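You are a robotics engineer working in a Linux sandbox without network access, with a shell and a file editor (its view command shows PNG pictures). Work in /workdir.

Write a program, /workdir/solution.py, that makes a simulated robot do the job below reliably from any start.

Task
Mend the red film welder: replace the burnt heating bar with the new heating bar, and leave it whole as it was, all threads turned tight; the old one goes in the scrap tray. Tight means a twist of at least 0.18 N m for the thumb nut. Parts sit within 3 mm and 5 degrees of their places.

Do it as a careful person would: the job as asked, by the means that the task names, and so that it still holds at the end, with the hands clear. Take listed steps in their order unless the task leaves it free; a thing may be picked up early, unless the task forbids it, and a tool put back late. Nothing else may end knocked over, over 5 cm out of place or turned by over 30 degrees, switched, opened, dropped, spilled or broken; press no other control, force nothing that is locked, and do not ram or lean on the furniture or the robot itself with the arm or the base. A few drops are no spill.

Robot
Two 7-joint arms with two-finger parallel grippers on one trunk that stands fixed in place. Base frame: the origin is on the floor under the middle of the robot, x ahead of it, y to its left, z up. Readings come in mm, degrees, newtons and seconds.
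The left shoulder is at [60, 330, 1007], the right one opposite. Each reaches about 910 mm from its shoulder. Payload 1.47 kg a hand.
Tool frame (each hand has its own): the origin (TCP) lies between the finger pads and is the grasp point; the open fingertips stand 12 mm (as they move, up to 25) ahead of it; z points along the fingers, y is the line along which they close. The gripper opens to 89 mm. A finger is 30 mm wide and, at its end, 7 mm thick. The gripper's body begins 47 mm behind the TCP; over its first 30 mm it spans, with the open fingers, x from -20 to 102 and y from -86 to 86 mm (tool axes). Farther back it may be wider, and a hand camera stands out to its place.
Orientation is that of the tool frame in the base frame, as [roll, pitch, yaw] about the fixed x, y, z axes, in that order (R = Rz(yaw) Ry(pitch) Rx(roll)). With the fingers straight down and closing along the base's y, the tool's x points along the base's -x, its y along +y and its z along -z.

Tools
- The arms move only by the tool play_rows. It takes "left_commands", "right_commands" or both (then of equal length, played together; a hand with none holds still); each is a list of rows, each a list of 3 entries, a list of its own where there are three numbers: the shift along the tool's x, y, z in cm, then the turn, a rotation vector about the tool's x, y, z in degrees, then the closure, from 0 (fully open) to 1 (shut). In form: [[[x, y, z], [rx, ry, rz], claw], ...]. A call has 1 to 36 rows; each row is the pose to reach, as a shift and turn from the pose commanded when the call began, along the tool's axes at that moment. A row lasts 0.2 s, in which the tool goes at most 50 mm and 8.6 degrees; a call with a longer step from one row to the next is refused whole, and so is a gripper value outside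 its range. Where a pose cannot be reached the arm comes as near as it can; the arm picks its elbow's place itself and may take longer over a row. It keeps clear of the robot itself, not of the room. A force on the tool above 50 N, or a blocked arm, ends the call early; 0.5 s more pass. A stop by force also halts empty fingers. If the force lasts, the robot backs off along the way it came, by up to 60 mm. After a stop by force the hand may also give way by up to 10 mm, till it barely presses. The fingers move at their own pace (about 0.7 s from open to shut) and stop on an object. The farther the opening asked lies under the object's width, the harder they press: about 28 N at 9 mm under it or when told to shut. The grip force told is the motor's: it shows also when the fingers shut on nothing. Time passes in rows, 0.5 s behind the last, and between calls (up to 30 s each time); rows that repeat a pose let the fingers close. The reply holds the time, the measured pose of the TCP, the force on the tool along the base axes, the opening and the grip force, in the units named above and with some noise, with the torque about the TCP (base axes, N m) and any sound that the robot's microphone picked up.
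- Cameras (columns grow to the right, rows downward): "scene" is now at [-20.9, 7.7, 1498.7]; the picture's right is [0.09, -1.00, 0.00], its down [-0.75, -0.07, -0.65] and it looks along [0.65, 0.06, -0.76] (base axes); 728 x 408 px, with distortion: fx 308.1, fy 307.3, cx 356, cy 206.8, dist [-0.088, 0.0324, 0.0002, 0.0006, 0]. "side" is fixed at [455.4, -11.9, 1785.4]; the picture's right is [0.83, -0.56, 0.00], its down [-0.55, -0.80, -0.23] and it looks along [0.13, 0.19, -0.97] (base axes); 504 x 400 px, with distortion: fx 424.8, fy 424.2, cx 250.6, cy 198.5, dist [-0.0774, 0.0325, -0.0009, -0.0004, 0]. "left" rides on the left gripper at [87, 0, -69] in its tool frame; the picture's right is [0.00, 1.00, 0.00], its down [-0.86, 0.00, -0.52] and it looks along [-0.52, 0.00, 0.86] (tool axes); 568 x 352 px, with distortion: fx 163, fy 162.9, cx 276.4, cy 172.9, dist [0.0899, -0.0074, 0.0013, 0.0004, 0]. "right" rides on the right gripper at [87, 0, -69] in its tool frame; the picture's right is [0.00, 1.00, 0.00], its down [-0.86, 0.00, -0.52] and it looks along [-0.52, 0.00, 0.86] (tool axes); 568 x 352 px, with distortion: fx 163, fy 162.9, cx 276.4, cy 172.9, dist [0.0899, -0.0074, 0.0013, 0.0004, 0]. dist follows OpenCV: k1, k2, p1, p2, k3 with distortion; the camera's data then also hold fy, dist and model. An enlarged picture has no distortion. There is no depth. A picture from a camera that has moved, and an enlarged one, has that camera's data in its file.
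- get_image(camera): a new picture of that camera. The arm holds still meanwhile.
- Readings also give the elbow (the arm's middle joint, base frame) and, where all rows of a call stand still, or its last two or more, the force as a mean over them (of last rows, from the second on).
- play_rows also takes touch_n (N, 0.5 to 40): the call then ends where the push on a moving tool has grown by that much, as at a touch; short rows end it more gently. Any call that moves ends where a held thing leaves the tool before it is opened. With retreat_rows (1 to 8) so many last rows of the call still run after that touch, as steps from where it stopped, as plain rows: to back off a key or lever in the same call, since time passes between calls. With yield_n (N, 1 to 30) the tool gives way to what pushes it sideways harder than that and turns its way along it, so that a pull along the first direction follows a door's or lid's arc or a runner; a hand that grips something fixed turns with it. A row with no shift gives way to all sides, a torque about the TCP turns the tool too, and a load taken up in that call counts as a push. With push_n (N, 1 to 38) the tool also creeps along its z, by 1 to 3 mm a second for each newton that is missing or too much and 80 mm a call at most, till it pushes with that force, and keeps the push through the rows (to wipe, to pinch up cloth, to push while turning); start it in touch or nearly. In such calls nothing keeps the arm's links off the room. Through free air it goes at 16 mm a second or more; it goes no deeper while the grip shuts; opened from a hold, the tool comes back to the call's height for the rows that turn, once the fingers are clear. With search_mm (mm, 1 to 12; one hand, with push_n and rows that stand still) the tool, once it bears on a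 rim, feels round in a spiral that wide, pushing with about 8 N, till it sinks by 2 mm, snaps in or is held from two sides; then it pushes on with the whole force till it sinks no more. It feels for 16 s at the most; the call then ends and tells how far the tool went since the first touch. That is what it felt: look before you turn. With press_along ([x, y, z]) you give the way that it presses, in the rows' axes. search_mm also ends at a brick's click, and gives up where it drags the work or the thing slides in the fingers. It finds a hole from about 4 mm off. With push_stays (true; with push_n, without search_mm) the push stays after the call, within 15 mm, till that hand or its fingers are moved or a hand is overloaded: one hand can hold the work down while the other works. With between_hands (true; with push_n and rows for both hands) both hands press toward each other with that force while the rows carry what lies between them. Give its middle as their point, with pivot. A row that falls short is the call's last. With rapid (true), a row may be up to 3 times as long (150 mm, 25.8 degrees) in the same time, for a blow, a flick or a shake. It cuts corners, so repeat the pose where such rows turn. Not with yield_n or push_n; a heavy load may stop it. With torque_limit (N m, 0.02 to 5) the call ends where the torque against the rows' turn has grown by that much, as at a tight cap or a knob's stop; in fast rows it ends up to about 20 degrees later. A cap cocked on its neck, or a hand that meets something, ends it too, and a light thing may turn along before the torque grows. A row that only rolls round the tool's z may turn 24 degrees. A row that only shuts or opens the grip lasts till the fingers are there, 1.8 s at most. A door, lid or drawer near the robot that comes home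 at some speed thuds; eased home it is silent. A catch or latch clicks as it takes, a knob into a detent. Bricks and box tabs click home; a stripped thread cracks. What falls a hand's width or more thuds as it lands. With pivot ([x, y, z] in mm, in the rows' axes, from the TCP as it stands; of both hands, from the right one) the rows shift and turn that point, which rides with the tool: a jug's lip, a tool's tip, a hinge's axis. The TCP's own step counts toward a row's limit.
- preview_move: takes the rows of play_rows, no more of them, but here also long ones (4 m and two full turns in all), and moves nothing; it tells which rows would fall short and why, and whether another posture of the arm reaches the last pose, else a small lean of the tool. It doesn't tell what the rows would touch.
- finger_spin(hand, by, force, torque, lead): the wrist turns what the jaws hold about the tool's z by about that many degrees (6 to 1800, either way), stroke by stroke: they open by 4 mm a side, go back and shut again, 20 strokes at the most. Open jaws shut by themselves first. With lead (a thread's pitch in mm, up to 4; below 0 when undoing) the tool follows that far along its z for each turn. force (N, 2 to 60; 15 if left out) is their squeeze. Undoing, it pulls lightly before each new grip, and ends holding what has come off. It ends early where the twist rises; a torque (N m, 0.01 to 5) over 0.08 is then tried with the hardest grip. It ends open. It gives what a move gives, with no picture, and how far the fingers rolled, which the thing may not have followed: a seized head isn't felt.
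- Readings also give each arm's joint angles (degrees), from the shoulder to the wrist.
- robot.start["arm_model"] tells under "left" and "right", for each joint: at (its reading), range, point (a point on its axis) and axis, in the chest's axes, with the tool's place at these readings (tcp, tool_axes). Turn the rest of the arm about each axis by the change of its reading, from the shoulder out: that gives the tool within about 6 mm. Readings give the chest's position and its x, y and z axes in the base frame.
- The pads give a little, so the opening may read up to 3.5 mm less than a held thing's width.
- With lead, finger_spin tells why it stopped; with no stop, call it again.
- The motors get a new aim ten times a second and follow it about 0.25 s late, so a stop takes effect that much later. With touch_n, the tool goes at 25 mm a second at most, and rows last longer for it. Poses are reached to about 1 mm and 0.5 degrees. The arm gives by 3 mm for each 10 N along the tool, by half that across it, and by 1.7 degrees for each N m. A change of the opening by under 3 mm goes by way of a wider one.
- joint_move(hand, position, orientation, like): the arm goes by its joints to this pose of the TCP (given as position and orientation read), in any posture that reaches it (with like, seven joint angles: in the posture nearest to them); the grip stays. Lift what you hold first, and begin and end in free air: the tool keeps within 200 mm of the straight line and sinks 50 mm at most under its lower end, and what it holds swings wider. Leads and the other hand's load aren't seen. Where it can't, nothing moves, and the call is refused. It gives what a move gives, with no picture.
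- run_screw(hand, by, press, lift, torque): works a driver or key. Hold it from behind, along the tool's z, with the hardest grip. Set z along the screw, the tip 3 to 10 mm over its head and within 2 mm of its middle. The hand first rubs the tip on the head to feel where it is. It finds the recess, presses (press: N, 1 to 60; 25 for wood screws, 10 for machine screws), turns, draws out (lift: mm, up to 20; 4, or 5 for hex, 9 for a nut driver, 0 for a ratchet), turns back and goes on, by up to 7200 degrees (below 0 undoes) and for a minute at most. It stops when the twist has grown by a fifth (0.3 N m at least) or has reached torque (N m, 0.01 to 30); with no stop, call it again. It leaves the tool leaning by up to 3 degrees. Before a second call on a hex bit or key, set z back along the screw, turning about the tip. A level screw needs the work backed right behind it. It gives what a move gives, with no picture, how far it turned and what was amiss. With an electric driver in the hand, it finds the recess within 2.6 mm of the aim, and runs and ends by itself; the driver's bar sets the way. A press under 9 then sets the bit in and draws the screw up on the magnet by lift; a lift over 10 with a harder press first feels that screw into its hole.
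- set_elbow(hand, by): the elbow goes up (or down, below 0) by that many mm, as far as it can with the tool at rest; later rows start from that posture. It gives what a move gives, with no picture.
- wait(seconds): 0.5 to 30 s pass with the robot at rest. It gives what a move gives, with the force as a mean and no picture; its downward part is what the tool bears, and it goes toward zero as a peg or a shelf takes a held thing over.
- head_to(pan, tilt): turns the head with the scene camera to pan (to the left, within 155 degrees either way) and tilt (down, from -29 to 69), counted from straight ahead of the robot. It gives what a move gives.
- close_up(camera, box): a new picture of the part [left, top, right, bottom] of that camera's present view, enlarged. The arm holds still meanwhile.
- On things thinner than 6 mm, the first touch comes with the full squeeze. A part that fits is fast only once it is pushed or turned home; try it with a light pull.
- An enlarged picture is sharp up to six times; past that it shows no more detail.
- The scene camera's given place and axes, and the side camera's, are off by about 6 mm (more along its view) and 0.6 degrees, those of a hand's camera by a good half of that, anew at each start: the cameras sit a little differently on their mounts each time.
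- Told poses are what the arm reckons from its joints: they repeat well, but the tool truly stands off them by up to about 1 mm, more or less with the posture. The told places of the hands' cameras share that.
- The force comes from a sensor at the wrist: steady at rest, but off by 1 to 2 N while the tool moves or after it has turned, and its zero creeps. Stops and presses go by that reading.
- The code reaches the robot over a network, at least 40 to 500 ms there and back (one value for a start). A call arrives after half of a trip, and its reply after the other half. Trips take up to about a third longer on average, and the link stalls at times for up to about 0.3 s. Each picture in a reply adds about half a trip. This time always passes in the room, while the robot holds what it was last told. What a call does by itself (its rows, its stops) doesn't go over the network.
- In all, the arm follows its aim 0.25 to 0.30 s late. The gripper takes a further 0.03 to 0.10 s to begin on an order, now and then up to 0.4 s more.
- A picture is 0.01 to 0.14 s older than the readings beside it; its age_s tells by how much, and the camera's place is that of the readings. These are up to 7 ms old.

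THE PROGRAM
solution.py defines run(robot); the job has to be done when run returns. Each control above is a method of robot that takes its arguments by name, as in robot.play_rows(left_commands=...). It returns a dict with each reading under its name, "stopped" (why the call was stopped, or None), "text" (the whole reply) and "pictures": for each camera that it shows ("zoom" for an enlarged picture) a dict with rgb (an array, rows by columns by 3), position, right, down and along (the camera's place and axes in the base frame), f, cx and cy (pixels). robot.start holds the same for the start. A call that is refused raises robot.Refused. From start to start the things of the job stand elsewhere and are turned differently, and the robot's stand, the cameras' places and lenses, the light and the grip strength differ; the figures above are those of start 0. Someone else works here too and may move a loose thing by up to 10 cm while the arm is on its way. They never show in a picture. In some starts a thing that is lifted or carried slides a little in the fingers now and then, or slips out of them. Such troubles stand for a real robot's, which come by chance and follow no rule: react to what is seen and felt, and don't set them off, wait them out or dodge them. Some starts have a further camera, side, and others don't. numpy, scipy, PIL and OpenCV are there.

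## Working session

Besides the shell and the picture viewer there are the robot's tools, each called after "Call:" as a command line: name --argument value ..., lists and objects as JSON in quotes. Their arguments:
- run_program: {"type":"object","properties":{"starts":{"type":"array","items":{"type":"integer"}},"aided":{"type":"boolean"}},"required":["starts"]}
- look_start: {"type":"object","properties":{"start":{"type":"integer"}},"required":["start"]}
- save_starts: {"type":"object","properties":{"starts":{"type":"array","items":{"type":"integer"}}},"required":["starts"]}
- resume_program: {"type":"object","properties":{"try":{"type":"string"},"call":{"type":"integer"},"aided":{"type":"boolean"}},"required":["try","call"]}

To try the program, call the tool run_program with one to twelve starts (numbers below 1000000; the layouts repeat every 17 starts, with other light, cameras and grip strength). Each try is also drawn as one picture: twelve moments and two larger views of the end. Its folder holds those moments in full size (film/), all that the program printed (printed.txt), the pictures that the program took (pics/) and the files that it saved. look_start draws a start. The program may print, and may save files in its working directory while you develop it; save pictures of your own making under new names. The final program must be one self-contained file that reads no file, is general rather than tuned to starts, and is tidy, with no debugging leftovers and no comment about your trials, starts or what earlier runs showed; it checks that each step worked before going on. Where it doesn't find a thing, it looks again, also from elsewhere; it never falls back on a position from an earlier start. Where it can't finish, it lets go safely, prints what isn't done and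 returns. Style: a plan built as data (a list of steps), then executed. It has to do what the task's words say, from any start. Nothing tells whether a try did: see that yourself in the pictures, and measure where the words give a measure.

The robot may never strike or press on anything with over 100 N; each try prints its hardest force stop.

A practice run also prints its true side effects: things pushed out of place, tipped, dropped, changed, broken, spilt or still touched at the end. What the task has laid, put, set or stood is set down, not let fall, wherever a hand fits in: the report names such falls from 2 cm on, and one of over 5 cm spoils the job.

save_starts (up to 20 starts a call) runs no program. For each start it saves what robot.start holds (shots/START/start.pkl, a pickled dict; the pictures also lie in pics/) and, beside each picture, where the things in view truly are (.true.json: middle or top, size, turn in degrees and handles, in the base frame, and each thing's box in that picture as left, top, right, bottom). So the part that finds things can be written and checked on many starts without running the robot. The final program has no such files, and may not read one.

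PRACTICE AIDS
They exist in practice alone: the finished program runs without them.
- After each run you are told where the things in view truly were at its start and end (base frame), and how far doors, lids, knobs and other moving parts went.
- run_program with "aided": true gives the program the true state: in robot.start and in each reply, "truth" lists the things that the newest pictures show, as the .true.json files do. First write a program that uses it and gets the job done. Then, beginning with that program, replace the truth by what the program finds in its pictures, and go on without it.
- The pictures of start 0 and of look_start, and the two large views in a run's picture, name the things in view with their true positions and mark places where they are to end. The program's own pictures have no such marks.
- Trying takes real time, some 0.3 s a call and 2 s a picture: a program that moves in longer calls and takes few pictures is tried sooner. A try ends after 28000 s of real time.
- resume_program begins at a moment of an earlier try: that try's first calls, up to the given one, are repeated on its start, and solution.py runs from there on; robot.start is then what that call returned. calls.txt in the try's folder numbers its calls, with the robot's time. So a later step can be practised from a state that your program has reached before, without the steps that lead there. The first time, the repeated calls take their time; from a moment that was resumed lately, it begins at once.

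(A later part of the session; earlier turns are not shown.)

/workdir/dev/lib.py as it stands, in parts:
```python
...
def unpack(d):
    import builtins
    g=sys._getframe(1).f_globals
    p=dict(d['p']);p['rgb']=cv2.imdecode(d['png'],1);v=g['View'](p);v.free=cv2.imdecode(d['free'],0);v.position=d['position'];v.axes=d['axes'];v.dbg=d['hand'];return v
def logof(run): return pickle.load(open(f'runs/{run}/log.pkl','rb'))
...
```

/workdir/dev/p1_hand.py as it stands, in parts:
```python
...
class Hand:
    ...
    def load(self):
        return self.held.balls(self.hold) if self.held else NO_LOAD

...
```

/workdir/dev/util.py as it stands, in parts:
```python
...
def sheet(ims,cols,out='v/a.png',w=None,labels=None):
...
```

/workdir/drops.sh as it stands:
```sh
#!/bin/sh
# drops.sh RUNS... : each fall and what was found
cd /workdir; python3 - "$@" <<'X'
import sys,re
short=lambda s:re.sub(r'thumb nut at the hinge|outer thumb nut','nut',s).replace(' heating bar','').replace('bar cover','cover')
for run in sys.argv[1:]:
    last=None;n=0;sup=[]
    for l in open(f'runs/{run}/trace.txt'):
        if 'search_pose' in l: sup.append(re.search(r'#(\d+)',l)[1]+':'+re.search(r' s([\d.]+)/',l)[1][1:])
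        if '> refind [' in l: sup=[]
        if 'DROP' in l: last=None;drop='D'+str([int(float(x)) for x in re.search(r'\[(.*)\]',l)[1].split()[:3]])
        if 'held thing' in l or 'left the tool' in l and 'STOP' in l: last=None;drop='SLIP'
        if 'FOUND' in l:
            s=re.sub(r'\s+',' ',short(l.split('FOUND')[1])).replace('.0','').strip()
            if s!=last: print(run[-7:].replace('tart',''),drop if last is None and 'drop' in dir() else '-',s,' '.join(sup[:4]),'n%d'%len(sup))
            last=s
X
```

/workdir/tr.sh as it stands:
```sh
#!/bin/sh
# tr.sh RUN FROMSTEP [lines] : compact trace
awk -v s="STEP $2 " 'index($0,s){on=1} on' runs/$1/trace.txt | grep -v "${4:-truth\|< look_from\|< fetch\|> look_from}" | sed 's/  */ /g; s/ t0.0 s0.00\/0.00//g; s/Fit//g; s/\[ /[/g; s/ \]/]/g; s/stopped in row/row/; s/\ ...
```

Call:
run_program --starts '[36,37,38,40,41,42,43,44,45,47,49,50]' --aided true

```text
start 36: the program ran to its end; ended at 1660 s after 736 calls; force stops 0; side effects: none; picture: runs/028_start36/film.png
truly, at the start (base frame, mm): red film welder middle [741.0, 171.0, 785.0], turned -76.0 degrees; new heating bar middle [705.0, -103.0, 754.0], turned -92.0 degrees; bar cover middle [748.0, 142.0, 796.0], turned -76.0 degrees; thumb nut middle [726.0, 235.0, 807.0], turned -76.0 degrees; thumb nut middle [770.0, 50.0, 807.0], turned -76.0 degrees; burnt heating bar middle [748.0, 142.0, 788.0], turned -76.0 degrees; scrap tray top [586.0, 445.0, 744.0], turned -92.0 degrees; film welder arm middle [697.0, 354.0, 962.0], turned to 112.0 degrees (shut 0.0, open 112.0); scrap tray middle [586.0, 445.0, 752.0], turned -92.0 degrees
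truly, at the end (base frame, mm): red film welder middle [740.0, 171.0, 785.0], turned -77.0 degrees; new heating bar middle [747.0, 142.0, 788.0], turned -76.0 degrees; bar cover middle [748.0, 142.0, 796.0], turned -77.0 degrees; thumb nut middle [725.0, 234.0, 813.0], turned -17.0 degrees; thumb nut middle [769.0, 49.0, 813.0], turned 43.0 degrees; burnt heating bar middle [583.0, 444.0, 748.0], turned 88.0 degrees; scrap tray top [586.0, 445.0, 744.0], turned -92.0 degrees; film welder arm middle [696.0, 354.0, 962.0], turned to 112.0 degrees (shut 0.0, open 112.0); scrap tray middle [586.0, 445.0, 752.0], turned -92.0 degrees
truly, parts that move: film welder arm turns from 0 (shut) to 112 (open) degrees: 112 at the start, 112 to 112 on the way, 112 at the end
take off the outer thumb nut: the outer thumb nut slipped out of the fingers
take off the bar cover: the bar cover slipped out of the fingers
take off the bar cover: the bar cover slipped out of the fingers
put the burnt heating bar in the scrap tray: the burnt heating bar slipped out of the fingers
put the burnt heating bar in the scrap tray: the burnt heating bar is not to be seen
fit the new heating bar: the new heating bar slipped out of the fingers
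fit the new heating bar: the new heating bar slipped out of the fingers
fit the new heating bar: the new heating bar slipped out of the fingers
screw on the outer thumb nut: the outer thumb nut slipped out of the fingers
The welder is mended.
t=1660

start 37: the program ran to its end; ended at 680 s after 285 calls; force stops 0; side effects: none; picture: runs/028_start37/film.png
truly, at the start (base frame, mm): red film welder middle [721.0, 186.0, 785.0], turned -79.0 degrees; new heating bar middle [722.0, -192.0, 754.0], turned -89.0 degrees; bar cover middle [727.0, 156.0, 796.0], turned -79.0 degrees; thumb nut middle [710.0, 250.0, 807.0], turned -79.0 degrees; thumb nut middle [744.0, 63.0, 807.0], turned -79.0 degrees; burnt heating bar middle [727.0, 156.0, 788.0], turned -79.0 degrees; scrap tray top [574.0, 349.0, 744.0], turned -89.0 degrees; film welder arm middle [687.0, 371.0, 962.0], turned to 112.0 degrees (shut 0.0, open 112.0); scrap tray middle [574.0, 349.0, 752.0], turned -89.0 degrees; welder repair board middle [685.0, 92.0, 740.0], turned -89.0 degrees
truly, at the end (base frame, mm): red film welder middle [721.0, 186.0, 785.0], turned -80.0 degrees; new heating bar middle [497.0, -139.0, 734.0], turned -88.0 degrees; bar cover middle [637.0, 6.0, 744.0], turned -104.0 degrees; thumb nut middle [551.0, 34.0, 747.0], turned 2.0 degrees; thumb nut middle [590.0, 116.0, 747.0], turned -19.0 degrees; burnt heating bar middle [572.0, 350.0, 748.0], turned 90.0 degrees; scrap tray top [574.0, 349.0, 744.0], turned -89.0 degrees; film welder arm middle [687.0, 371.0, 962.0], turned to 112.0 degrees (shut 0.0, open 112.0); scrap tray middle [574.0, 349.0, 752.0], turned -89.0 degrees
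truly, parts that move: film welder arm turns from 0 (shut) to 112 (open) degrees: 112 at the start, 112 to 112 on the way, 112 at the end
take off the outer thumb nut: the outer thumb nut slipped out of the fingers
put the burnt heating bar in the scrap tray: the burnt heating bar slipped out of the fingers
fit the new heating bar: the new heating bar is out of reach
fit the new heating bar: the new heating bar is out of reach
fit the new heating bar: the new heating bar is out of reach
fit the new heating bar: the new heating bar is out of reach
fit the new heating bar: the new heating bar is out of reach
fit the new heating bar: the new heating bar is out of reach
Not done: fit the new heating bar; fit the bar cover; screw on the thumb nut at the hinge; screw on the outer thumb nut; take the hands clear
t=680

start 38: the program ran to its end; ended at 376 s after 160 calls; force stops 0; side effects: none; picture: runs/028_start38/film.png
truly, at the start (base frame, mm): red film welder middle [701.0, -124.0, 785.0], turned -76.0 degrees; new heating bar middle [812.0, -356.0, 754.0], turned -89.0 degrees; bar cover middle [709.0, -153.0, 796.0], turned -76.0 degrees; thumb nut middle [685.0, -61.0, 807.0], turned -76.0 degrees; thumb nut middle [732.0, -245.0, 807.0], turned -76.0 degrees; burnt heating bar middle [709.0, -153.0, 788.0], turned -76.0 degrees; scrap tray top [666.0, 186.0, 744.0], turned -89.0 degrees; film welder arm middle [655.0, 58.0, 962.0], turned to 112.0 degrees (shut 0.0, open 112.0); scrap tray middle [666.0, 186.0, 752.0], turned -89.0 degrees
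truly, at the end (base frame, mm): red film welder middle [702.0, -124.0, 785.0], turned -76.0 degrees; new heating bar middle [812.0, -356.0, 754.0], turned -89.0 degrees; bar cover middle [709.0, -153.0, 796.0], turned -76.0 degrees; thumb nut middle [711.0, -390.0, 747.0], turned -42.0 degrees; thumb nut middle [744.0, -344.0, 747.0], turned 2.0 degrees; burnt heating bar middle [709.0, -153.0, 788.0], turned -76.0 degrees; scrap tray top [666.0, 186.0, 744.0], turned -89.0 degrees
truly, parts that move: film welder arm turns from 0 (shut) to 112 (open) degrees: 112 at the start, 112 to 112 on the way, 112 at the end
take off the thumb nut at the hinge: the thumb nut at the hinge slipped out of the fingers
take off the thumb nut at the hinge: the fingers met something beside the thumb nut at the hinge
take off the thumb nut at the hinge: the fingers met something beside the thumb nut at the hinge
take off the thumb nut at the hinge: the fingers met something beside the thumb nut at the hinge
take off the thumb nut at the hinge: the fingers met something beside the thumb nut at the hinge
take off the thumb nut at the hinge: the fingers met something beside the thumb nut at the hinge
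Not done: take off the thumb nut at the hinge; take off the bar cover; put the burnt heating bar in the scrap tray; fit the new heating bar; fit the bar cover; screw on the thumb nut at the hinge; screw on the outer thumb nut; take the hands clear
t=376

start 40: the program ran to its end; ended at 1553 s after 692 calls; force stops 0; side effects: burnt bar on the floor; burnt bar was dropped, not set down; picture: runs/028_start40/film.png
truly, at the start (base frame, mm): red film welder middle [720.0, 234.0, 785.0], turned -102.0 degrees; new heating bar middle [727.0, -174.0, 754.0], turned -91.0 degrees; bar cover middle [713.0, 205.0, 796.0], turned -102.0 degrees; thumb nut middle [734.0, 298.0, 807.0], turned -102.0 degrees; thumb nut middle [693.0, 112.0, 807.0], turned -102.0 degrees; burnt heating bar middle [713.0, 205.0, 788.0], turned -102.0 degrees; scrap tray top [598.0, 372.0, 744.0], turned -91.0 degrees; welder repair board middle [700.0, 111.0, 740.0], turned -91.0 degrees; scrap tray middle [598.0, 372.0, 752.0], turned -91.0 degrees; film welder arm middle [760.0, 417.0, 962.0], turned to 112.0 degrees (shut 0.0, open 112.0)
truly, at the end (base frame, mm): red film welder middle [720.0, 234.0, 785.0], turned -102.0 degrees; new heating bar middle [727.0, -174.0, 754.0], turned -91.0 degrees; bar cover middle [570.0, 88.0, 744.0], turned -91.0 degrees; thumb nut middle [637.0, -43.0, 747.0], turned 60.0 degrees; thumb nut middle [659.0, 36.0, 747.0], turned -30.0 degrees; scrap tray top [598.0, 372.0, 744.0], turned -91.0 degrees; scrap tray middle [598.0, 372.0, 752.0], turned -91.0 degrees
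truly, parts that move: film welder arm turns from 0 (shut) to 112 (open) degrees: 112 at the start, 112 to 112 on the way, 112 at the end
put the burnt heating bar in the scrap tray: the burnt heating bar slipped out of the fingers
put the burnt heating bar in the scrap tray: the burnt heating bar could not be picked up
put the burnt heating bar in the scrap tray: the burnt heating bar could not be picked up
put the burnt heating bar in the scrap tray: the burnt heating bar could not be picked up
put the burnt heating bar in the scrap tray: the burnt heating bar could not be picked up
put the burnt heating bar in the scrap tray: the left arm falls short
Not done: put the burnt heating bar in the scrap tray; fit the new heating bar; fit the bar cover; screw on the thumb nut at the hinge; screw on the outer thumb nut; take the hands clear
t=1553

start 41: the program ran to its end; ended at 973 s after 427 calls; force stops 0; side effects: none; picture: runs/028_start41/film.png
truly, at the start (base frame, mm): red film welder middle [720.0, 126.0, 785.0], turned -89.0 degrees; new heating bar middle [724.0, -229.0, 754.0], turned -90.0 degrees; bar cover middle [720.0, 96.0, 796.0], turned -89.0 degrees; thumb nut middle [719.0, 191.0, 807.0], turned -89.0 degrees; thumb nut middle [722.0, 1.0, 807.0], turned -89.0 degrees; burnt heating bar middle [720.0, 96.0, 788.0], turned -89.0 degrees; scrap tray top [585.0, 315.0, 744.0], turned -90.0 degrees; film welder arm middle [717.0, 314.0, 962.0], turned to 112.0 degrees (shut 0.0, open 112.0); scrap tray middle [585.0, 315.0, 752.0], turned -90.0 degrees; welder repair board middle [692.0, 55.0, 740.0], turned -90.0 degrees
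truly, at the end (base frame, mm): red film welder middle [718.0, 126.0, 785.0], turned -89.0 degrees; new heating bar middle [719.0, 95.0, 788.0], turned -89.0 degrees; bar cover middle [718.0, 95.0, 796.0], turned -89.0 degrees; thumb nut middle [718.0, 191.0, 813.0], turned 61.0 degrees; thumb nut middle [720.0, 1.0, 813.0], turned -89.0 degrees; burnt heating bar middle [582.0, 316.0, 748.0], turned -90.0 degrees; scrap tray top [585.0, 315.0, 744.0], turned -90.0 degrees
truly, parts that move: film welder arm turns from 0 (shut) to 112 (open) degrees: 112 at the start, 112 to 112 on the way, 112 at the end
take off the outer thumb nut: the outer thumb nut slipped out of the fingers
take off the thumb nut at the hinge: the thumb nut at the hinge slipped out of the fingers
take off the bar cover: the bar cover slipped out of the fingers
fit the new heating bar: the new heating bar slipped out of the fingers
fit the new heating bar: the new heating bar has to be taken hold of anew
screw on the thumb nut at the hinge: the thumb nut at the hinge slipped out of the fingers
screw on the outer thumb nut: the outer thumb nut slipped out of the fingers
The welder is mended.
t=973

start 42: the program ran to its end; ended at 892 s after 383 calls; force stops 0; side effects: none; picture: runs/028_start42/film.png
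truly, at the start (base frame, mm): red film welder middle [721.0, 182.0, 785.0], turned -94.0 degrees; new heating bar middle [719.0, -177.0, 754.0], turned -88.0 degrees; bar cover middle [718.0, 152.0, 796.0], turned -94.0 degrees; thumb nut middle [726.0, 247.0, 807.0], turned -94.0 degrees; thumb nut middle [711.0, 57.0, 807.0], turned -94.0 degrees; burnt heating bar middle [718.0, 152.0, 788.0], turned -94.0 degrees; scrap tray top [567.0, 363.0, 744.0], turned -88.0 degrees; film welder arm middle [735.0, 369.0, 962.0], turned to 112.0 degrees (shut 0.0, open 112.0); scrap tray middle [567.0, 363.0, 752.0], turned -88.0 degrees; welder repair board middle [680.0, 107.0, 740.0], turned -88.0 degrees
truly, at the end (base frame, mm): red film welder middle [720.0, 182.0, 785.0], turned -95.0 degrees; new heating bar middle [718.0, 152.0, 788.0], turned -94.0 degrees; bar cover middle [718.0, 152.0, 796.0], turned -94.0 degrees; thumb nut middle [725.0, 247.0, 813.0], turned -35.0 degrees; thumb nut middle [710.0, 57.0, 813.0], turned -155.0 degrees; burnt heating bar middle [565.0, 363.0, 748.0], turned 91.0 degrees; scrap tray top [567.0, 363.0, 744.0], turned -88.0 degrees; scrap tray middle [567.0, 363.0, 752.0], turned -88.0 degrees
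truly, parts that move: film welder arm turns from 0 (shut) to 112 (open) degrees: 112 at the start, 111.9 to 112 on the way, 112 at the end
put the burnt heating bar in the scrap tray: the burnt heating bar slipped out of the fingers
fit the new heating bar: the new heating bar slipped out of the fingers
fit the bar cover: the bar cover slipped out of the fingers
screw on the outer thumb nut: the outer thumb nut slipped out of the fingers
The welder is mended.
t=892

start 43: the program ran to its end; ended at 758 s after 340 calls; force stops 0; side effects: none; picture: runs/028_start43/film.png
truly, at the start (base frame, mm): red film welder middle [467.0, -360.0, 785.0], turned -136.0 degrees; new heating bar middle [409.0, -613.0, 754.0], turned -133.0 degrees; bar cover middle [445.0, -381.0, 796.0], turned -136.0 degrees; thumb nut middle [514.0, -315.0, 807.0], turned -136.0 degrees; thumb nut middle [377.0, -446.0, 807.0], turned -136.0 degrees; burnt heating bar middle [445.0, -381.0, 788.0], turned -136.0 degrees; scrap tray top [706.0, -370.0, 744.0], turned 48.0 degrees; film welder arm middle [603.0, -230.0, 962.0], turned to 112.0 degrees (shut 0.0, open 112.0); welder repair board middle [579.0, -383.0, 740.0], turned -133.0 degrees
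truly, at the end (base frame, mm): red film welder middle [467.0, -360.0, 785.0], turned -136.0 degrees; new heating bar middle [446.0, -381.0, 788.0], turned -136.0 degrees; bar cover middle [502.0, -419.0, 744.0], turned -139.0 degrees; thumb nut middle [404.0, -727.0, 747.0], turned -13.0 degrees; thumb nut middle [523.0, -454.0, 747.0], turned -130.0 degrees; burnt heating bar middle [703.0, -369.0, 748.0], turned -133.0 degrees; scrap tray top [706.0, -370.0, 744.0], turned 48.0 degrees; film welder arm middle [603.0, -230.0, 962.0], turned to 112.0 degrees (shut 0.0, open 112.0); welder repair board middle [579.0, -383.0, 740.0], turned -133.0 degrees
truly, parts that move: film welder arm turns from 0 (shut) to 112 (open) degrees: 112 at the start, 112 to 112 on the way, 112 at the end
take off the thumb nut at the hinge: the thumb nut at the hinge slipped out of the fingers
take off the bar cover: the bar cover slipped out of the fingers
take off the bar cover: the bar cover is out of reach
put the burnt heating bar in the scrap tray: the burnt heating bar slipped out of the fingers
fit the new heating bar: the new heating bar slipped out of the fingers
fit the bar cover: the bar cover is out of reach
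fit the bar cover: the bar cover is out of reach
fit the bar cover: the bar cover is out of reach
fit the bar cover: the bar cover is out of reach
fit the bar cover: the bar cover is out of reach
fit the bar cover: the bar cover is out of reach
Not done: fit the bar cover; screw on the thumb nut at the hinge; screw on the outer thumb nut; take the hands clear
t=758

start 44: the program ran to its end; ended at 1411 s after 665 calls; force stops 0; side effects: burnt bar broken; burnt bar was dropped, not set down; picture: runs/028_start44/film.png
truly, at the start (base frame, mm): red film welder middle [723.0, 130.0, 785.0], turned -72.0 degrees; new heating bar middle [691.0, -252.0, 754.0], turned -92.0 degrees; bar cover middle [732.0, 101.0, 796.0], turned -72.0 degrees; thumb nut middle [703.0, 191.0, 807.0], turned -72.0 degrees; thumb nut middle [761.0, 10.0, 807.0], turned -72.0 degrees; burnt heating bar middle [732.0, 101.0, 788.0], turned -72.0 degrees; scrap tray top [573.0, 297.0, 744.0], turned -92.0 degrees; film welder arm middle [666.0, 308.0, 962.0], turned to 112.0 degrees (shut 0.0, open 112.0); scrap tray middle [573.0, 297.0, 752.0], turned -92.0 degrees; welder repair board middle [670.0, 33.0, 740.0], turned -92.0 degrees
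truly, at the end (base frame, mm): red film welder middle [638.0, 170.0, 790.0], turned -111.0 degrees; new heating bar middle [691.0, -252.0, 754.0], turned -92.0 degrees; bar cover middle [637.0, -3.0, 744.0], turned -91.0 degrees; thumb nut middle [555.0, 4.0, 747.0], turned 2.0 degrees; thumb nut middle [562.0, 85.0, 747.0], turned -33.0 degrees; burnt heating bar middle [-1453.0, -7451.0, -59996.0], turned 172.0 degrees; scrap tray top [550.0, 316.0, 744.0], turned -102.0 degrees; scrap tray middle [550.0, 316.0, 752.0], turned -102.0 degrees; film welder arm middle [716.0, 341.0, 964.0], turned to 110.3 degrees (shut 0.0, open 112.0)
truly, parts that move: film welder arm turns from 0 (shut) to 112 (open) degrees: 112 at the start, 110.3 to 112 on the way, 110.3 at the end
take off the outer thumb nut: the outer thumb nut slipped out of the fingers
take off the thumb nut at the hinge: the thumb nut at the hinge slipped out of the fingers
put the burnt heating bar in the scrap tray: the burnt heating bar slipped out of the fingers
put the burnt heating bar in the scrap tray: the left arm falls short
put the burnt heating bar in the scrap tray: the burnt heating bar could not be picked up
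put the burnt heating bar in the scrap tray: the burnt heating bar could not be picked up
put the burnt heating bar in the scrap tray: the burnt heating bar could not be picked up
put the burnt heating bar in the scrap tray: the burnt heating bar could not be picked up
Not done: put the burnt heating bar in the scrap tray; fit the new heating bar; fit the bar cover; screw on the thumb nut at the hinge; screw on the outer thumb nut; take the hands clear
t=1411

start 45: the program ran to its end; ended at 880 s after 381 calls; force stops 0; side effects: none; picture: runs/028_start45/film.png
truly, at the start (base frame, mm): red film welder middle [735.0, 152.0, 785.0], turned -93.0 degrees; new heating bar middle [731.0, -149.0, 754.0], turned -89.0 degrees; bar cover middle [733.0, 122.0, 796.0], turned -93.0 degrees; thumb nut middle [738.0, 217.0, 807.0], turned -93.0 degrees; thumb nut middle [729.0, 27.0, 807.0], turned -93.0 degrees; burnt heating bar middle [733.0, 122.0, 788.0], turned -93.0 degrees; scrap tray top [620.0, 263.0, 744.0], turned 94.0 degrees; welder repair board middle [694.0, 136.0, 740.0], turned -89.0 degrees
truly, at the end (base frame, mm): red film welder middle [732.0, 152.0, 785.0], turned -94.0 degrees; new heating bar middle [730.0, 122.0, 788.0], turned -94.0 degrees; bar cover middle [730.0, 121.0, 796.0], turned -94.0 degrees; thumb nut middle [737.0, 216.0, 813.0], turned -154.0 degrees; thumb nut middle [722.0, 27.0, 813.0], turned -33.0 degrees; burnt heating bar middle [619.0, 265.0, 748.0], turned -86.0 degrees; scrap tray top [621.0, 263.0, 744.0], turned 94.0 degrees
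truly, parts that move: film welder arm turns from 0 (shut) to 112 (open) degrees: 112 at the start, 111.4 to 112 on the way, 111.5 at the end
take off the outer thumb nut: the outer thumb nut slipped out of the fingers
take off the thumb nut at the hinge: the thumb nut at the hinge slipped out of the fingers
take off the bar cover: the bar cover slipped out of the fingers
put the burnt heating bar in the scrap tray: the burnt heating bar slipped out of the fingers
fit the new heating bar: the new heating bar has to be taken hold of anew
The welder is mended.
t=880

start 47: the program ran to its end; ended at 823 s after 333 calls; force stops 0; side effects: none; picture: runs/028_start47/film.png
truly, at the start (base frame, mm): red film welder middle [736.0, 215.0, 785.0], turned -96.0 degrees; new heating bar middle [723.0, -97.0, 754.0], turned -90.0 degrees; bar cover middle [733.0, 186.0, 796.0], turned -96.0 degrees; thumb nut middle [743.0, 280.0, 807.0], turned -96.0 degrees; thumb nut middle [723.0, 91.0, 807.0], turned -96.0 degrees; burnt heating bar middle [733.0, 186.0, 788.0], turned -96.0 degrees; scrap tray top [587.0, 448.0, 744.0], turned -90.0 degrees; welder repair board middle [693.0, 188.0, 740.0], turned -90.0 degrees; film welder arm middle [757.0, 402.0, 962.0], turned to 112.0 degrees (shut 0.0, open 112.0)
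truly, at the end (base frame, mm): red film welder middle [736.0, 215.0, 785.0], turned -96.0 degrees; new heating bar middle [733.0, 186.0, 788.0], turned -96.0 degrees; bar cover middle [733.0, 185.0, 796.0], turned -96.0 degrees; thumb nut middle [610.0, 397.0, 751.0], turned 51.0 degrees; thumb nut middle [556.0, 12.0, 747.0], turned 89.0 degrees; burnt heating bar middle [574.0, 447.0, 748.0], turned 90.0 degrees; scrap tray top [587.0, 448.0, 744.0], turned -90.0 degrees; scrap tray middle [587.0, 448.0, 752.0], turned -90.0 degrees
truly, parts that move: film welder arm turns from 0 (shut) to 112 (open) degrees: 112 at the start, 112 to 112 on the way, 112 at the end
take off the outer thumb nut: the outer thumb nut slipped out of the fingers
take off the thumb nut at the hinge: the thumb nut at the hinge slipped out of the fingers
take off the bar cover: the bar cover slipped out of the fingers
fit the bar cover: the bar cover slipped out of the fingers
screw on the thumb nut at the hinge: the thumb nut at the hinge slipped out of the fingers
screw on the thumb nut at the hinge: the thumb nut at the hinge is out of reach
screw on the thumb nut at the hinge: the thumb nut at the hinge is out of reach
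screw on the thumb nut at the hinge: the thumb nut at the hinge is out of reach
screw on the thumb nut at the hinge: the thumb nut at the hinge is out of reach
screw on the thumb nut at the hinge: the thumb nut at the hinge is out of reach
Not done: screw on the thumb nut at the hinge; screw on the outer thumb nut; take the hands clear
t=823

start 49: the program ran to its end; ended at 2385 s after 918 calls; force stops 0; side effects: none; picture: runs/028_start49/film.png
truly, at the start (base frame, mm): red film welder middle [710.0, 158.0, 785.0], turned -87.0 degrees; new heating bar middle [710.0, -133.0, 754.0], turned -88.0 degrees; bar cover middle [712.0, 128.0, 796.0], turned -87.0 degrees; thumb nut middle [707.0, 223.0, 807.0], turned -87.0 degrees; thumb nut middle [717.0, 33.0, 807.0], turned -87.0 degrees; burnt heating bar middle [712.0, 128.0, 788.0], turned -87.0 degrees; scrap tray top [554.0, 406.0, 744.0], turned -88.0 degrees; film welder arm middle [700.0, 345.0, 962.0], turned to 112.0 degrees (shut 0.0, open 112.0); scrap tray middle [554.0, 406.0, 752.0], turned -88.0 degrees
truly, at the end (base frame, mm): red film welder middle [711.0, 158.0, 785.0], turned -87.0 degrees; new heating bar middle [710.0, -133.0, 754.0], turned -88.0 degrees; bar cover middle [570.0, 119.0, 744.0], turned -88.0 degrees; thumb nut middle [626.0, 147.0, 747.0], turned 118.0 degrees; thumb nut middle [698.0, 535.0, 747.0], turned 3.0 degrees; burnt heating bar middle [636.0, 337.0, 744.0], turned -77.0 degrees; scrap tray top [554.0, 406.0, 744.0], turned -88.0 degrees; scrap tray middle [554.0, 406.0, 752.0], turned -88.0 degrees; film welder arm middle [700.0, 346.0, 962.0], turned to 112.0 degrees (shut 0.0, open 112.0)
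truly, parts that move: film welder arm turns from 0 (shut) to 112 (open) degrees: 112 at the start, 112 to 112 on the way, 112 at the end
take off the thumb nut at the hinge: the thumb nut at the hinge slipped out of the fingers
take off the bar cover: the bar cover slipped out of the fingers
take off the bar cover: the bar cover slipped out of the fingers
put the burnt heating bar in the scrap tray: the burnt heating bar slipped out of the fingers
put the burnt heating bar in the scrap tray: the burnt heating bar could not be picked up
put the burnt heating bar in the scrap tray: the burnt heating bar could not be picked up
put the burnt heating bar in the scrap tray: the burnt heating bar could not be picked up
put the burnt heating bar in the scrap tray: the burnt heating bar could not be picked up
put the burnt heating bar in the scrap tray: the burnt heating bar is not to be seen
Not done: put the burnt heating bar in the scrap tray; fit the new heating bar; fit the bar cover; screw on the thumb nut at the hinge; screw on the outer thumb nut; take the hands clear
t=2385

start 50: the program ran to its end; ended at 830 s after 371 calls; force stops 0; side effects: none; picture: runs/028_start50/film.png
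truly, at the start (base frame, mm): red film welder middle [723.0, 156.0, 785.0], turned -86.0 degrees; new heating bar middle [723.0, -256.0, 754.0], turned -91.0 degrees; bar cover middle [725.0, 126.0, 796.0], turned -86.0 degrees; thumb nut middle [719.0, 221.0, 807.0], turned -86.0 degrees; thumb nut middle [732.0, 32.0, 807.0], turned -86.0 degrees; burnt heating bar middle [725.0, 126.0, 788.0], turned -86.0 degrees; scrap tray top [593.0, 291.0, 744.0], turned -91.0 degrees; film welder arm middle [710.0, 344.0, 962.0], turned to 112.0 degrees (shut 0.0, open 112.0); scrap tray middle [593.0, 291.0, 752.0], turned -91.0 degrees
truly, at the end (base frame, mm): red film welder middle [723.0, 156.0, 785.0], turned -86.0 degrees; new heating bar middle [725.0, 126.0, 788.0], turned -86.0 degrees; bar cover middle [726.0, 125.0, 796.0], turned -86.0 degrees; thumb nut middle [719.0, 221.0, 813.0], turned -26.0 degrees; thumb nut middle [731.0, 31.0, 813.0], turned -26.0 degrees; burnt heating bar middle [591.0, 293.0, 748.0], turned -91.0 degrees; scrap tray top [593.0, 291.0, 744.0], turned -91.0 degrees; film welder arm middle [711.0, 343.0, 962.0], turned to 112.0 degrees (shut 0.0, open 112.0)
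truly, parts that move: film welder arm turns from 0 (shut) to 112 (open) degrees: 112 at the start, 112 to 112 on the way, 112 at the end
take off the bar cover: the bar cover slipped out of the fingers
take off the bar cover: the bar cover slipped out of the fingers
fit the new heating bar: the new heating bar slipped out of the fingers
screw on the outer thumb nut: the outer thumb nut slipped out of the fingers
The welder is mended.
t=830
```

```bash
cd /workdir; ./drops.sh 028_start40 028_start44 028_start49 | cut -c1-170 | head -40
```

```text
s40 D[534, 369, 895] burnt bench [549.1 381.1 779.5] y-90 t65 askew true ([228, 330, 4], 25, 180) 28:.00 29:.00 30:.00 n3
s40 - burnt bench [532.9 363.4 747.5] y-90 t70 askew true ([228, 330, 4], 25, 180) 47:.00 48:.00 49:.00 50:.51 n4
s40 - burnt bench [531.4 360.8 743. ] y-90 t72 askew true ([228, 330, 4], 25, 180) 59:.00 60:.00 61:.00 62:.60 n4
s40 - burnt bench [531.5 357.5 744.7] y-91 t71 askew true ([228, 330, 4], 25, 180) 68:.00 69:.00 70:.00 71:.56 n4
s40 - burnt bench [529.5 276.1 746.1] y-90 t86 askew true ([228, 330, 4], 25, 180) 89:.00 90:.00 91:.00 92:.53 n4
s40 - burnt bench [529.7 294.4 744.9] y-90 t86 askew true ([228, 330, 4], 25, 180) 97:.00 98:.00 99:.00 100:.52 n4
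s40 - burnt lost [530.5 262.5 744.8] y-90 t74 askew true ([228, 330, 4], 25, 180) 106:.00 107:.00 108:.00 109:.00 n10
s44 D[552, 85, 810] nut bench [559.8 85.4 747. ] y-94 t0 true ([560, 85, 747], -34, 0) 23:.93 n1
s44 D[703, 191, 874] nut welder [703.5 191.8 813. ] y-13 t0 true ([704, 191, 813], 107, 0) 25:.97 n1
s44 D[512, 285, 890] burnt lost [509.6 302.2 872.1] y-4 t0 true ([-1453, -7451, -59996], 172, 26) 34:.00 35:.00 36:.00 37:.00 n6
s44 - burnt bench [ 493.5 -285. 754.4] y-92 t72 askew true ([-1453, -7451, -59996], 172, 26) 46:.00 47:.00 48:.00 52:.00 n13
s49 D[663, 127, 872] nut bench [626.4 145.7 747. ] y-91 t0 INV true ([626, 147, 747], 118, 180) 23:.89 n1
s49 D[711, 127, 866] cover welder [711.8 127.2 796. ] y-87 t0 true ([712, 128, 796], -87, 0) 29:.74 n1
s49 SLIP cover bench [570.5 118.2 744. ] y-88 t0 true ([570, 119, 744], -88, 0) 35:.79 n1
s49 D[638, 215, 864] burnt bench [645.4 194.5 744. ] y-79 t0 true ([645, 195, 744], -79, 0) 41:.73 n1
s49 - burnt bench [530.3 367.6 818.3] y-79 t61 askew true ([634, 334, 744], -77, 0) 57:.00 58:.00 59:.00 60:.00 n7
s49 - burnt bench [499.8 395.4 769.4] y-91 t65 askew true ([634, 334, 744], -77, 0) 79:.00 80:.00 81:.53 n3
s49 - burnt bench [629.9 332.6 745.7] y-77 t63 askew true ([634, 334, 744], -77, 0) 86:.00 87:.00 88:.00 89:.00 n5
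s49 - burnt bench [633.7 331.5 748.1] y-79 t63 askew true ([636, 337, 744], -77, 0) 100:.51 n1
s49 - burnt bench [506.6 390.6 779.2] y-87 t63 askew true ([636, 337, 744], -77, 0) 105:.00 106:.00 107:.00 n3
s49 - burnt bench [515.1 337. 783.5] y-92 t58 askew true ([636, 337, 744], -77, 0) 113:.00 114:.00 115:.00 116:.00 n6
s49 - burnt bench [ 705.9 -129.9 758.1] y-88 t0 askew true ([636, 337, 744], -77, 0) 135:.00 136:.00 137:.00 138:.00 n12
s49 - burnt lost [ 705.9 -129.9 758.1] y-88 t0 askew true ([636, 337, 744], -77, 0) 160:.00 161:.00 162:.00 163:.00 n16
```

```bash
cd /workdir && ./tr.sh 028_start44 5 2000 | grep -v "#[0-9]* find\|measure_l\|locate_p\|search_part\|measure_in_space\|measure_anew\|sightings\|sight_w\|locate_w" | sed -n '12,75p' | cut -c1-175
```

```text
 552.0 c236 l n8 [725.1, 120.1, 842.6] [-179.8, 0.0, -72.1] g18.0/28 F [0.7, 0.6, -0.9]
 552.8 c237 l n1 [724.9, 120.0, 850.1] [-179.9, 0.1, -72.1] g18.0/28 F [0.1, 0.3, -0.7]
 552.8 < pick -> True 
 552.8 > locate_tray [left]
 552.8 DROP burnt heating bar [512.95 285.32 890.48 -10.36 0. 0.]
 555.6 c238 l n11 [489.1, 303.2, 894.5] [-179.9, -0.1, -3.5] g28.1/0 F [0.0, 0.0, 0.0] T [-0.01, 0.02, 0.0] heard: crash
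 557.0 c239 l n2 [489.2, 303.0, 894.5] [-179.9, 0.0, -3.5] g0.0/22 F [0.15, 0.27, 0.18]
 557.0 ! locate_tray the burnt heating bar slipped out of the fingers
 557.0 ! scrap the burnt heating bar slipped out of the fingers
 557.0 > recover []
 558.4 c240 l n2 [489.2, 303.0, 894.5] [-179.9, 0.0, -3.5] g36.7/0 F [0.17, 0.23, 0.22]
 558.4 STEP 5 call 240
 558.4 > scrap [burnt heating bar]
 558.4 > refind [burnt heating bar]
 559.6 c241 l n3 [474.0, 304.9, 965.3] [179.8, 0.1, -3.5] g88.7/0 F [0.5, 0.1, 0.3]
 576.1 c243 l n5 [318.1, 188.0, 878.0] [-179.9, -0.3, -17.3] g88.7/0 F [0.4, -0.2, 0.3]
 577.4 c245 l n3 [311.9, 251.7, 877.9] [-179.9, -0.2, -37.1] g88.7/0 F [0.5, 0.5, 0.0]
 578.6 c247 l n3 [359.4, 322.1, 879.1] [179.9, 0.4, -17.0] g88.7/0 F [0.4, 0.3, -0.1]
 578.6 #34 search_pose none s0.00/ cpu 8.4
 589.7 c249 l n6 [434.7, 69.5, 905.6] [179.7, 0.0, -27.3] g88.7/0 F [-0.3, 0.0, 0.1]
 591.8 c251 l n3 [404.1, 149.8, 905.5] [180.0, -15.0, -47.7] g88.7/0 F [0.6, 0.3, -0.2]
 593.7 c253 l n2 [461.4, 166.5, 904.8] [-179.8, 0.2, -47.3] g88.7/0 F [0.9, -0.2, 0.4]
 593.7 #35 search_pose none s0.00/ cpu 8.1
 604.1 c255 l n4 [516.9, 222.5, 855.8] [179.7, -0.1, -5.7] g88.7/0 F [-0.1, -0.1, 0.1]
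 605.4 c257 l n3 [459.0, 289.5, 880.1] [-179.9, -15.2, -26.1] g88.7/0 F [0.5, 0.1, 0.5]
 607.0 c259 l n4 [510.0, 344.3, 855.5] [-179.9, 0.2, 14.6] g88.7/0 F [0.4, 0.1, 0.2]
 607.0 #36 search_pose none s0.00/ cpu 8.4
 617.5 c261 l n3 [505.5, 243.1, 857.8] [180.0, -0.1, -3.4] g88.7/0 F [0.1, -0.1, 0.5]
 619.6 c263 l n3 [465.4, 304.1, 857.1] [-179.8, -14.9, -23.6] g88.7/0 F [0.3, 0.4, 0.2]
 621.6 c265 l n3 [512.6, 361.7, 856.9] [180.0, -0.2, -3.7] g88.7/0 F [0.4, 0.2, 0.8]
 621.6 #37 search_pose none s0.00/ cpu 8.5
 632.2 c267 l n3 [565.9, 403.4, 965.0] [-179.8, -15.0, 23.8] g88.7/0 F [0.6, 0.0, 0.6]
 646.5 c269 l n5 [670.9, 462.4, 903.3] [-180.0, -0.1, 17.9] g88.7/0 F [0.7, 0.1, 0.3]
 648.6 c271 l n3 [612.1, 505.7, 904.2] [179.7, 0.0, 37.8] g88.7/0 F [0.4, 0.0, 0.6]
 649.9 c273 l n3 [636.0, 576.2, 902.7] [-180.0, 0.5, 17.6] g88.7/0 F [0.3, -0.1, 0.4]
 649.9 #41 search_pose none s0.00/ cpu 6.3
 661.4 c275 l n15 [750.3, 192.8, 854.4] [179.8, 0.0, -6.2] g88.7/0 F [0.8, -0.3, 0.5]
 662.7 c277 l n3 [709.3, 237.8, 879.7] [-179.9, -0.2, -26.5] g88.7/0 F [0.2, 0.2, 0.5]
 664.0 c279 l n3 [742.2, 286.8, 884.8] [-178.2, 0.2, -25.7] g88.7/0 F [-3.2, -10.7, 7.8]
 664.0 #42 search_pose none s0.00/ cpu 5.9
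 673.6 c281 l n11 [506.1, 319.9, 851.3] [178.8, 0.7, 4.5] g88.7/0 F [1.1, 0.2, 0.6]
 675.6 c282 l n7 [299.3, 479.8, 1059.5] [-179.7, -0.1, -89.9] g88.7/0 F [0.4, 0.2, 0.3]
 675.6 ! refind the left arm falls short
 675.6 FOUND burnt heating bar lost [509.6 302.2 872.1] y-4 t0 true ([-1453.0, -7451.0, -59996.0], 172.0, 26)
 675.6 ! scrap the left arm falls short
 675.6 > recover []
 675.6 STEP 5 call 282
 675.6 > scrap [burnt heating bar]
 675.6 > refind [burnt heating bar]
 677.6 c283 l n7 [474.4, 303.8, 964.7] [179.9, 0.2, -3.6] g88.7/0 F [0.9, 0.1, 0.5]
 690.1 c285 l n6 [467.7, 44.8, 855.9] [179.9, 0.2, -25.3] g88.7/0 F [0.6, -0.1, 0.5]
 691.4 c287 l n3 [461.8, 138.0, 854.9] [179.8, -15.1, -25.5] g88.7/0 F [0.8, -0.2, 0.3]
 692.7 c289 l n3 [528.2, 172.9, 854.8] [179.9, -0.2, -25.6] g88.7/0 F [0.8, 0.1, 0.1]
 692.7 #46 search_pose none s0.00/ cpu 5.3
 699.4 c291 l n4 [370.0, 148.3, 903.9] [-179.9, 0.0, -21.0] g88.7/0 F [0.9, 0.0, 0.5]
 700.7 c293 l n3 [348.5, 220.3, 903.3] [-180.0, 0.1, -20.4] g88.7/0 F [1.0, -0.2, 0.4]
 702.8 c295 l n3 [410.7, 260.4, 903.8] [-180.0, 0.2, -20.5] g88.7/0 F [0.9, 0.0, 0.2]
 702.8 #47 search_pose none s0.00/ cpu 6.0
 711.1 c297 l n4 [573.7, 249.1, 903.4] [-179.8, -0.1, -2.5] g88.7/0 F [0.9, -0.1, 0.5]
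 713.5 c299 l n4 [512.4, 312.1, 903.7] [179.8, -0.2, -22.2] g88.7/0 F [0.2, 0.3, 0.8]
 715.4 c301 l n4 [559.8, 390.0, 902.9] [179.8, 0.1, -2.1] g88.7/0 F [0.7, 0.5, 0.4]
 715.4 #48 search_pose none s0.00/ cpu 5.7
 722.6 c303 l n3 [565.9, 402.8, 965.1] [179.9, -15.2, 23.9] g88.7/0 F [0.5, 0.0, 0.1]
 736.6 c305 l n11 [704.0, 212.1, 878.3] [179.8, 0.2, -25.1] g88.7/0 F [0.8, 0.2, 0.5]
```

```bash
cd /workdir && grep -n "truth red film\| c27[3-9] \| c28[01] " runs/028_start44/trace.txt | sed 's/  */ /g; s/ T \[[^]]*\]//' | cut -c1-150 | tail -22 | head -14; echo; ./tr.sh 028_start37 6 200 "XXX" | grep -v "#[0-9]* find\|measure_l\|search_part\|measure_in_space\|sightings\|sight_w\|locate_w\|truth thumb\|truth burnt\|truth scrap" | cut -c1-190 | head -42
```

```text
1: 0.0 truth red film welder [723.0, 130.0, 785.0] -72.0 0
75: 59.1 truth red film welder [723.0, 129.0, 785.0] -72.0 0
157: 199.3 truth red film welder [724.0, 129.0, 785.0] -72.0 0
266: 332.9 truth red film welder [724.0, 130.0, 785.0] -72.0 0
277: 355.6 truth red film welder [724.0, 129.0, 785.0] -72.0 0
290: 382.0 truth red film welder [724.0, 130.0, 785.0] -72.0 0
351: 437.9 truth red film welder [723.0, 130.0, 785.0] -72.0 0
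402: 490.1 truth red film welder [723.0, 129.0, 785.0] -72.0 0
560: 649.9 c273 l n3 [636.0, 576.2, 902.7] [-180.0, 0.5, 17.6] g88.7/0 F [0.3, -0.1, 0.4] J [7, 42, -44, 79, 30, 71, -22]
565: 661.4 c275 l n15 [750.3, 192.8, 854.4] [179.8, 0.0, -6.2] g88.7/0 F [0.8, -0.3, 0.5] J [23, 61, -28, 46, 25, 77, -4]
566: 662.7 c277 l n3 [709.3, 237.8, 879.7] [-179.9, -0.2, -26.5] g88.7/0 F [0.2, 0.2, 0.5] J [27, 45, -30, 71, 22, 69, -30]
567: 664.0 c279 l n3 [742.2, 286.8, 884.8] [-178.2, 0.2, -25.7] g88.7/0 F [-3.2, -10.7, 7.8] J [19, 52, -29, 58, 22, 74, -31]
568: 664.0 truth red film welder [616.0, 171.0, 791.0] -118.0 2
571: 664.0 truth red film welder [611.0, 175.0, 791.0] -121.0 2

 473.6 STEP 6 call 193
 473.6 > fit_on_studs [new heating bar]
 473.6 > fetch [new heating bar, .]
 473.6 < plan_fetch [new heating bar, [left, right], [[([725.7 155.54 792.] y-79.7), 0.00], [([725.7 155.54 792.] y100.3), 150.00]]] -> Carry(105 right hold ([0. 0. 17.8] y180.0 t180.0 s0.00
 473.6 > pick [right, new heating bar, ([0. 0. 17.8] y180.0 t180.0 s0.00/0.00)]
 473.6 > calibrate [right, new heating bar]
 473.6 > locate_part [right, new heating bar, [673.7 -200.7 848. 11.9 0. 0.], 20]
 484.4 c194 l n13 [298.4, 479.4, 1060.5] [-179.9, 0.2, -90.0] g60.0/0 F [0.1, -0.3, -0.1]
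 487.9 JOINT_MOVE left [299.9, 479.9, 1060.0] [-180.0, 0.1, -89.9] None [33.8, -57.8, -38.5, 132.5, -32.2, 97.3, -83.7]
 490.5 c196 r n9 [672.8, -199.4, 848.1] [-179.7, -0.1, 11.7] g60.0/0 F [-0.7, 1.9, -2.7]
 490.5 < locate_part -> True 
 493.5 c199 r n8 [724.4, -291.1, 814.3] [-179.8, -0.1, 113.4] g70.0/0 F [-0.6, 0.8, -1.8]
 493.5 camera [-0.04 0.04 -0. -0. -0. 0.] ([725.58 -191.33 759.24] y-88.4) [0.]
 495.6 c201 r n5 [714.3, -379.8, 824.1] [179.9, -0.2, 63.7] g70.0/0 F [-0.8, 1.6, -2.4]
 495.6 camera [-2.18 0.1 -1.53 0. -0.11 0.02] ([723.98 -192.45 759.24] y-88.7) [0.01 0.01]
 497.6 c203 r n5 [724.9, -286.1, 813.8] [-179.9, -0.1, 3.7] g70.0/0 F [-0.7, 1.9, -2.7]
 497.6 camera [-3.17 -0.04 -0.34 0.03 -0.1 -0.12] ([723.18 -192.5 759.24] y-88.8) [0.01 0.01 0.01]
 499.5 c205 r n3 [668.8, -360.8, 879.4] [-179.9, -0.1, 3.7] g70.0/0 F [-0.6, 1.5, -2.8]
 499.5 camera [-3.44 -0.04 -0.35 0.03 0. -0.07] ([723.18 -192.5 759.24] y-88.8) [0.01 0.02 0.01 0.01]
 502.4 c207 r n5 [719.1, -190.0, 834.3] [179.9, 0.1, -56.4] g70.0/0 F [-0.7, 1.6, -2.3]
 502.4 camera [-3.53 -0.08 -0.13 0. 0.01 -0.05] ([723.12 -192.58 759.24] y-88.8) [0.02 0.08 0.15 0.07 0.09]
 505.4 c209 r n5 [723.9, -286.0, 813.7] [-180.0, -0.4, -106.3] g70.0/0 F [-0.7, 1.0, -1.8]
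 505.4 camera [-3.32 0.72 0.14 0.32 0. -0.14] ([723.08 -192.63 759.24] y-88.8) [0.18 0.17 0.03 0.08 0.27 0.16 0.03]
 505.4 < pick -> False cpu 2.8
 505.4 < plan_fetch [new heating bar, [left, right], [[([725.7 155.54 792.] y-79.7), 0.00], [([725.7 155.54 792.] y100.3), 150.00]]] -> Carry(90 right hold ([0. 0. 17.8] y180.0 t180.0 s0.00/
 505.4 > pick [right, new heating bar, ([0. 0. 17.8] y180.0 t180.0 s0.00/0.00)]
 505.4 > locate_part [right, new heating bar, [723.08 -192.63 817.04 91.24 -0. -0.]]
 516.9 c212 r n14 [721.7, -191.3, 817.1] [-179.9, 0.1, 91.4] g60.0/0 F [-0.8, 1.1, -2.1]
 516.9 < locate_part -> True 
 516.9 > take [right, new heating bar, [722.66 -192.77 776.94 91.27 -0. -0.], 34]
 518.7 c215 r n2 [722.0, -192.3, 817.4] [-179.9, 0.1, 91.3] g34.0/0 F [-0.9, 1.2, -1.9]
 521.2 c216 r n9 {'touch_n': 6.0} [721.6, -191.9, 776.8] [-179.9, 0.1, 91.3] g34.0/0 F [-0.1, -0.1, 0.3]
 522.5 c217 r n2 [721.7, -191.9, 777.1] [-179.9, 0.1, 91.3] g18.0/28 F [0.14, -0.1, 0.21]
 522.5 > lift [right, new heating bar, ([0. 0. 17.8] y180.0 t180.0 s0.00/0.00)]
 524.7 c218 r n8 [721.7, -191.5, 809.5] [-179.9, 0.1, 91.3] g18.0/28 F [0.1, -0.1, -0.7]
 524.7 truth new heating bar [722.0, -192.0, 786.0] -89.0 0
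 525.6 c219 r n1 [721.6, -191.4, 817.0] [-179.9, 0.1, 91.3] g18.0/28 F [-0.1, 0.1, -0.9]
 525.6 truth new heating bar [722.0, -192.0, 794.0] -89.0 0
 525.6 < pick -> True 
 525.6 > set_down [right, options]
 525.6 > place_for [right, options]
 525.6 < place_for -> [[561.1 -158.31 775.8 91.06 -0. 0.], ([561.1 -158.31 758.] y-88.9)] 
```

```bash
cd /workdir && sed -n '555,572p' runs/028_start44/trace.txt | sed 's/  */ /g; s/ T \[[^]]*\]//' | cut -c1-170; ./py <<'E'
from dev.lib import *
load('p0_head','p2_vision','p1_hand','p3_parts','p4_bench')
L=logof('028_start44')
vs=[unpack(v) for v in L[42][2][0]]
sheet([v.rgb for v in vs],3,w=420)
E
```

```text
 632.2 #40 search_part [., burnt heating bar, [673.77 371.46 0. ], 200, 798.00] -> [Fit([673.67 525.45 798.43] y142.2 t0.0 s0.49/0.84), Fit([539.15 363.61 797.86] y88.2 t
 632.2 > measure_anew [left, burnt heating bar, Fit([673.67 525.45 798.43] y142.2 t0.0 s0.00/0.00)]
 632.2 > measure_in_space [left, burnt heating bar, Fit([673.67 525.45 798.43] y142.2 t0.0 s0.00/0.00)]
 646.5 c269 l n5 [670.9, 462.4, 903.3] [-180.0, -0.1, 17.9] g88.7/0 F [0.7, 0.1, 0.3] J [18, 41, -43, 80, 29, 70, -10]
 648.6 c271 l n3 [612.1, 505.7, 904.2] [179.7, 0.0, 37.8] g88.7/0 F [0.4, 0.0, 0.6] J [22, 34, -50, 94, 28, 65, 2]
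 649.9 c273 l n3 [636.0, 576.2, 902.7] [-180.0, 0.5, 17.6] g88.7/0 F [0.3, -0.1, 0.4] J [7, 42, -44, 79, 30, 71, -22]
 649.9 #41 search_pose none s0.00/ cpu 6.3
 649.9 < measure_anew -> False cpu 6.8
 649.9 > measure_anew [left, burnt heating bar, Fit([757.07 253.46 749.42] y-155.7 t0.0 s0.00/0.00)]
 649.9 > measure_in_space [left, burnt heating bar, Fit([757.07 253.46 749.42] y-155.7 t0.0 s0.00/0.00)]
 661.4 c275 l n15 [750.3, 192.8, 854.4] [179.8, 0.0, -6.2] g88.7/0 F [0.8, -0.3, 0.5] J [23, 61, -28, 46, 25, 77, -4]
 662.7 c277 l n3 [709.3, 237.8, 879.7] [-179.9, -0.2, -26.5] g88.7/0 F [0.2, 0.2, 0.5] J [27, 45, -30, 71, 22, 69, -30]
 664.0 c279 l n3 [742.2, 286.8, 884.8] [-178.2, 0.2, -25.7] g88.7/0 F [-3.2, -10.7, 7.8] J [19, 52, -29, 58, 22, 74, -31]
 664.0 truth red film welder [616.0, 171.0, 791.0] -118.0 2
 664.0 truth thumb nut [560.0, 85.0, 747.0] -34.0 1
 664.0 truth scrap tray [555.0, 311.0, 752.0] -100.0 0
 664.0 truth red film welder [611.0, 175.0, 791.0] -121.0 2
 664.0 truth thumb nut [560.0, 85.0, 747.0] -34.0 2
```

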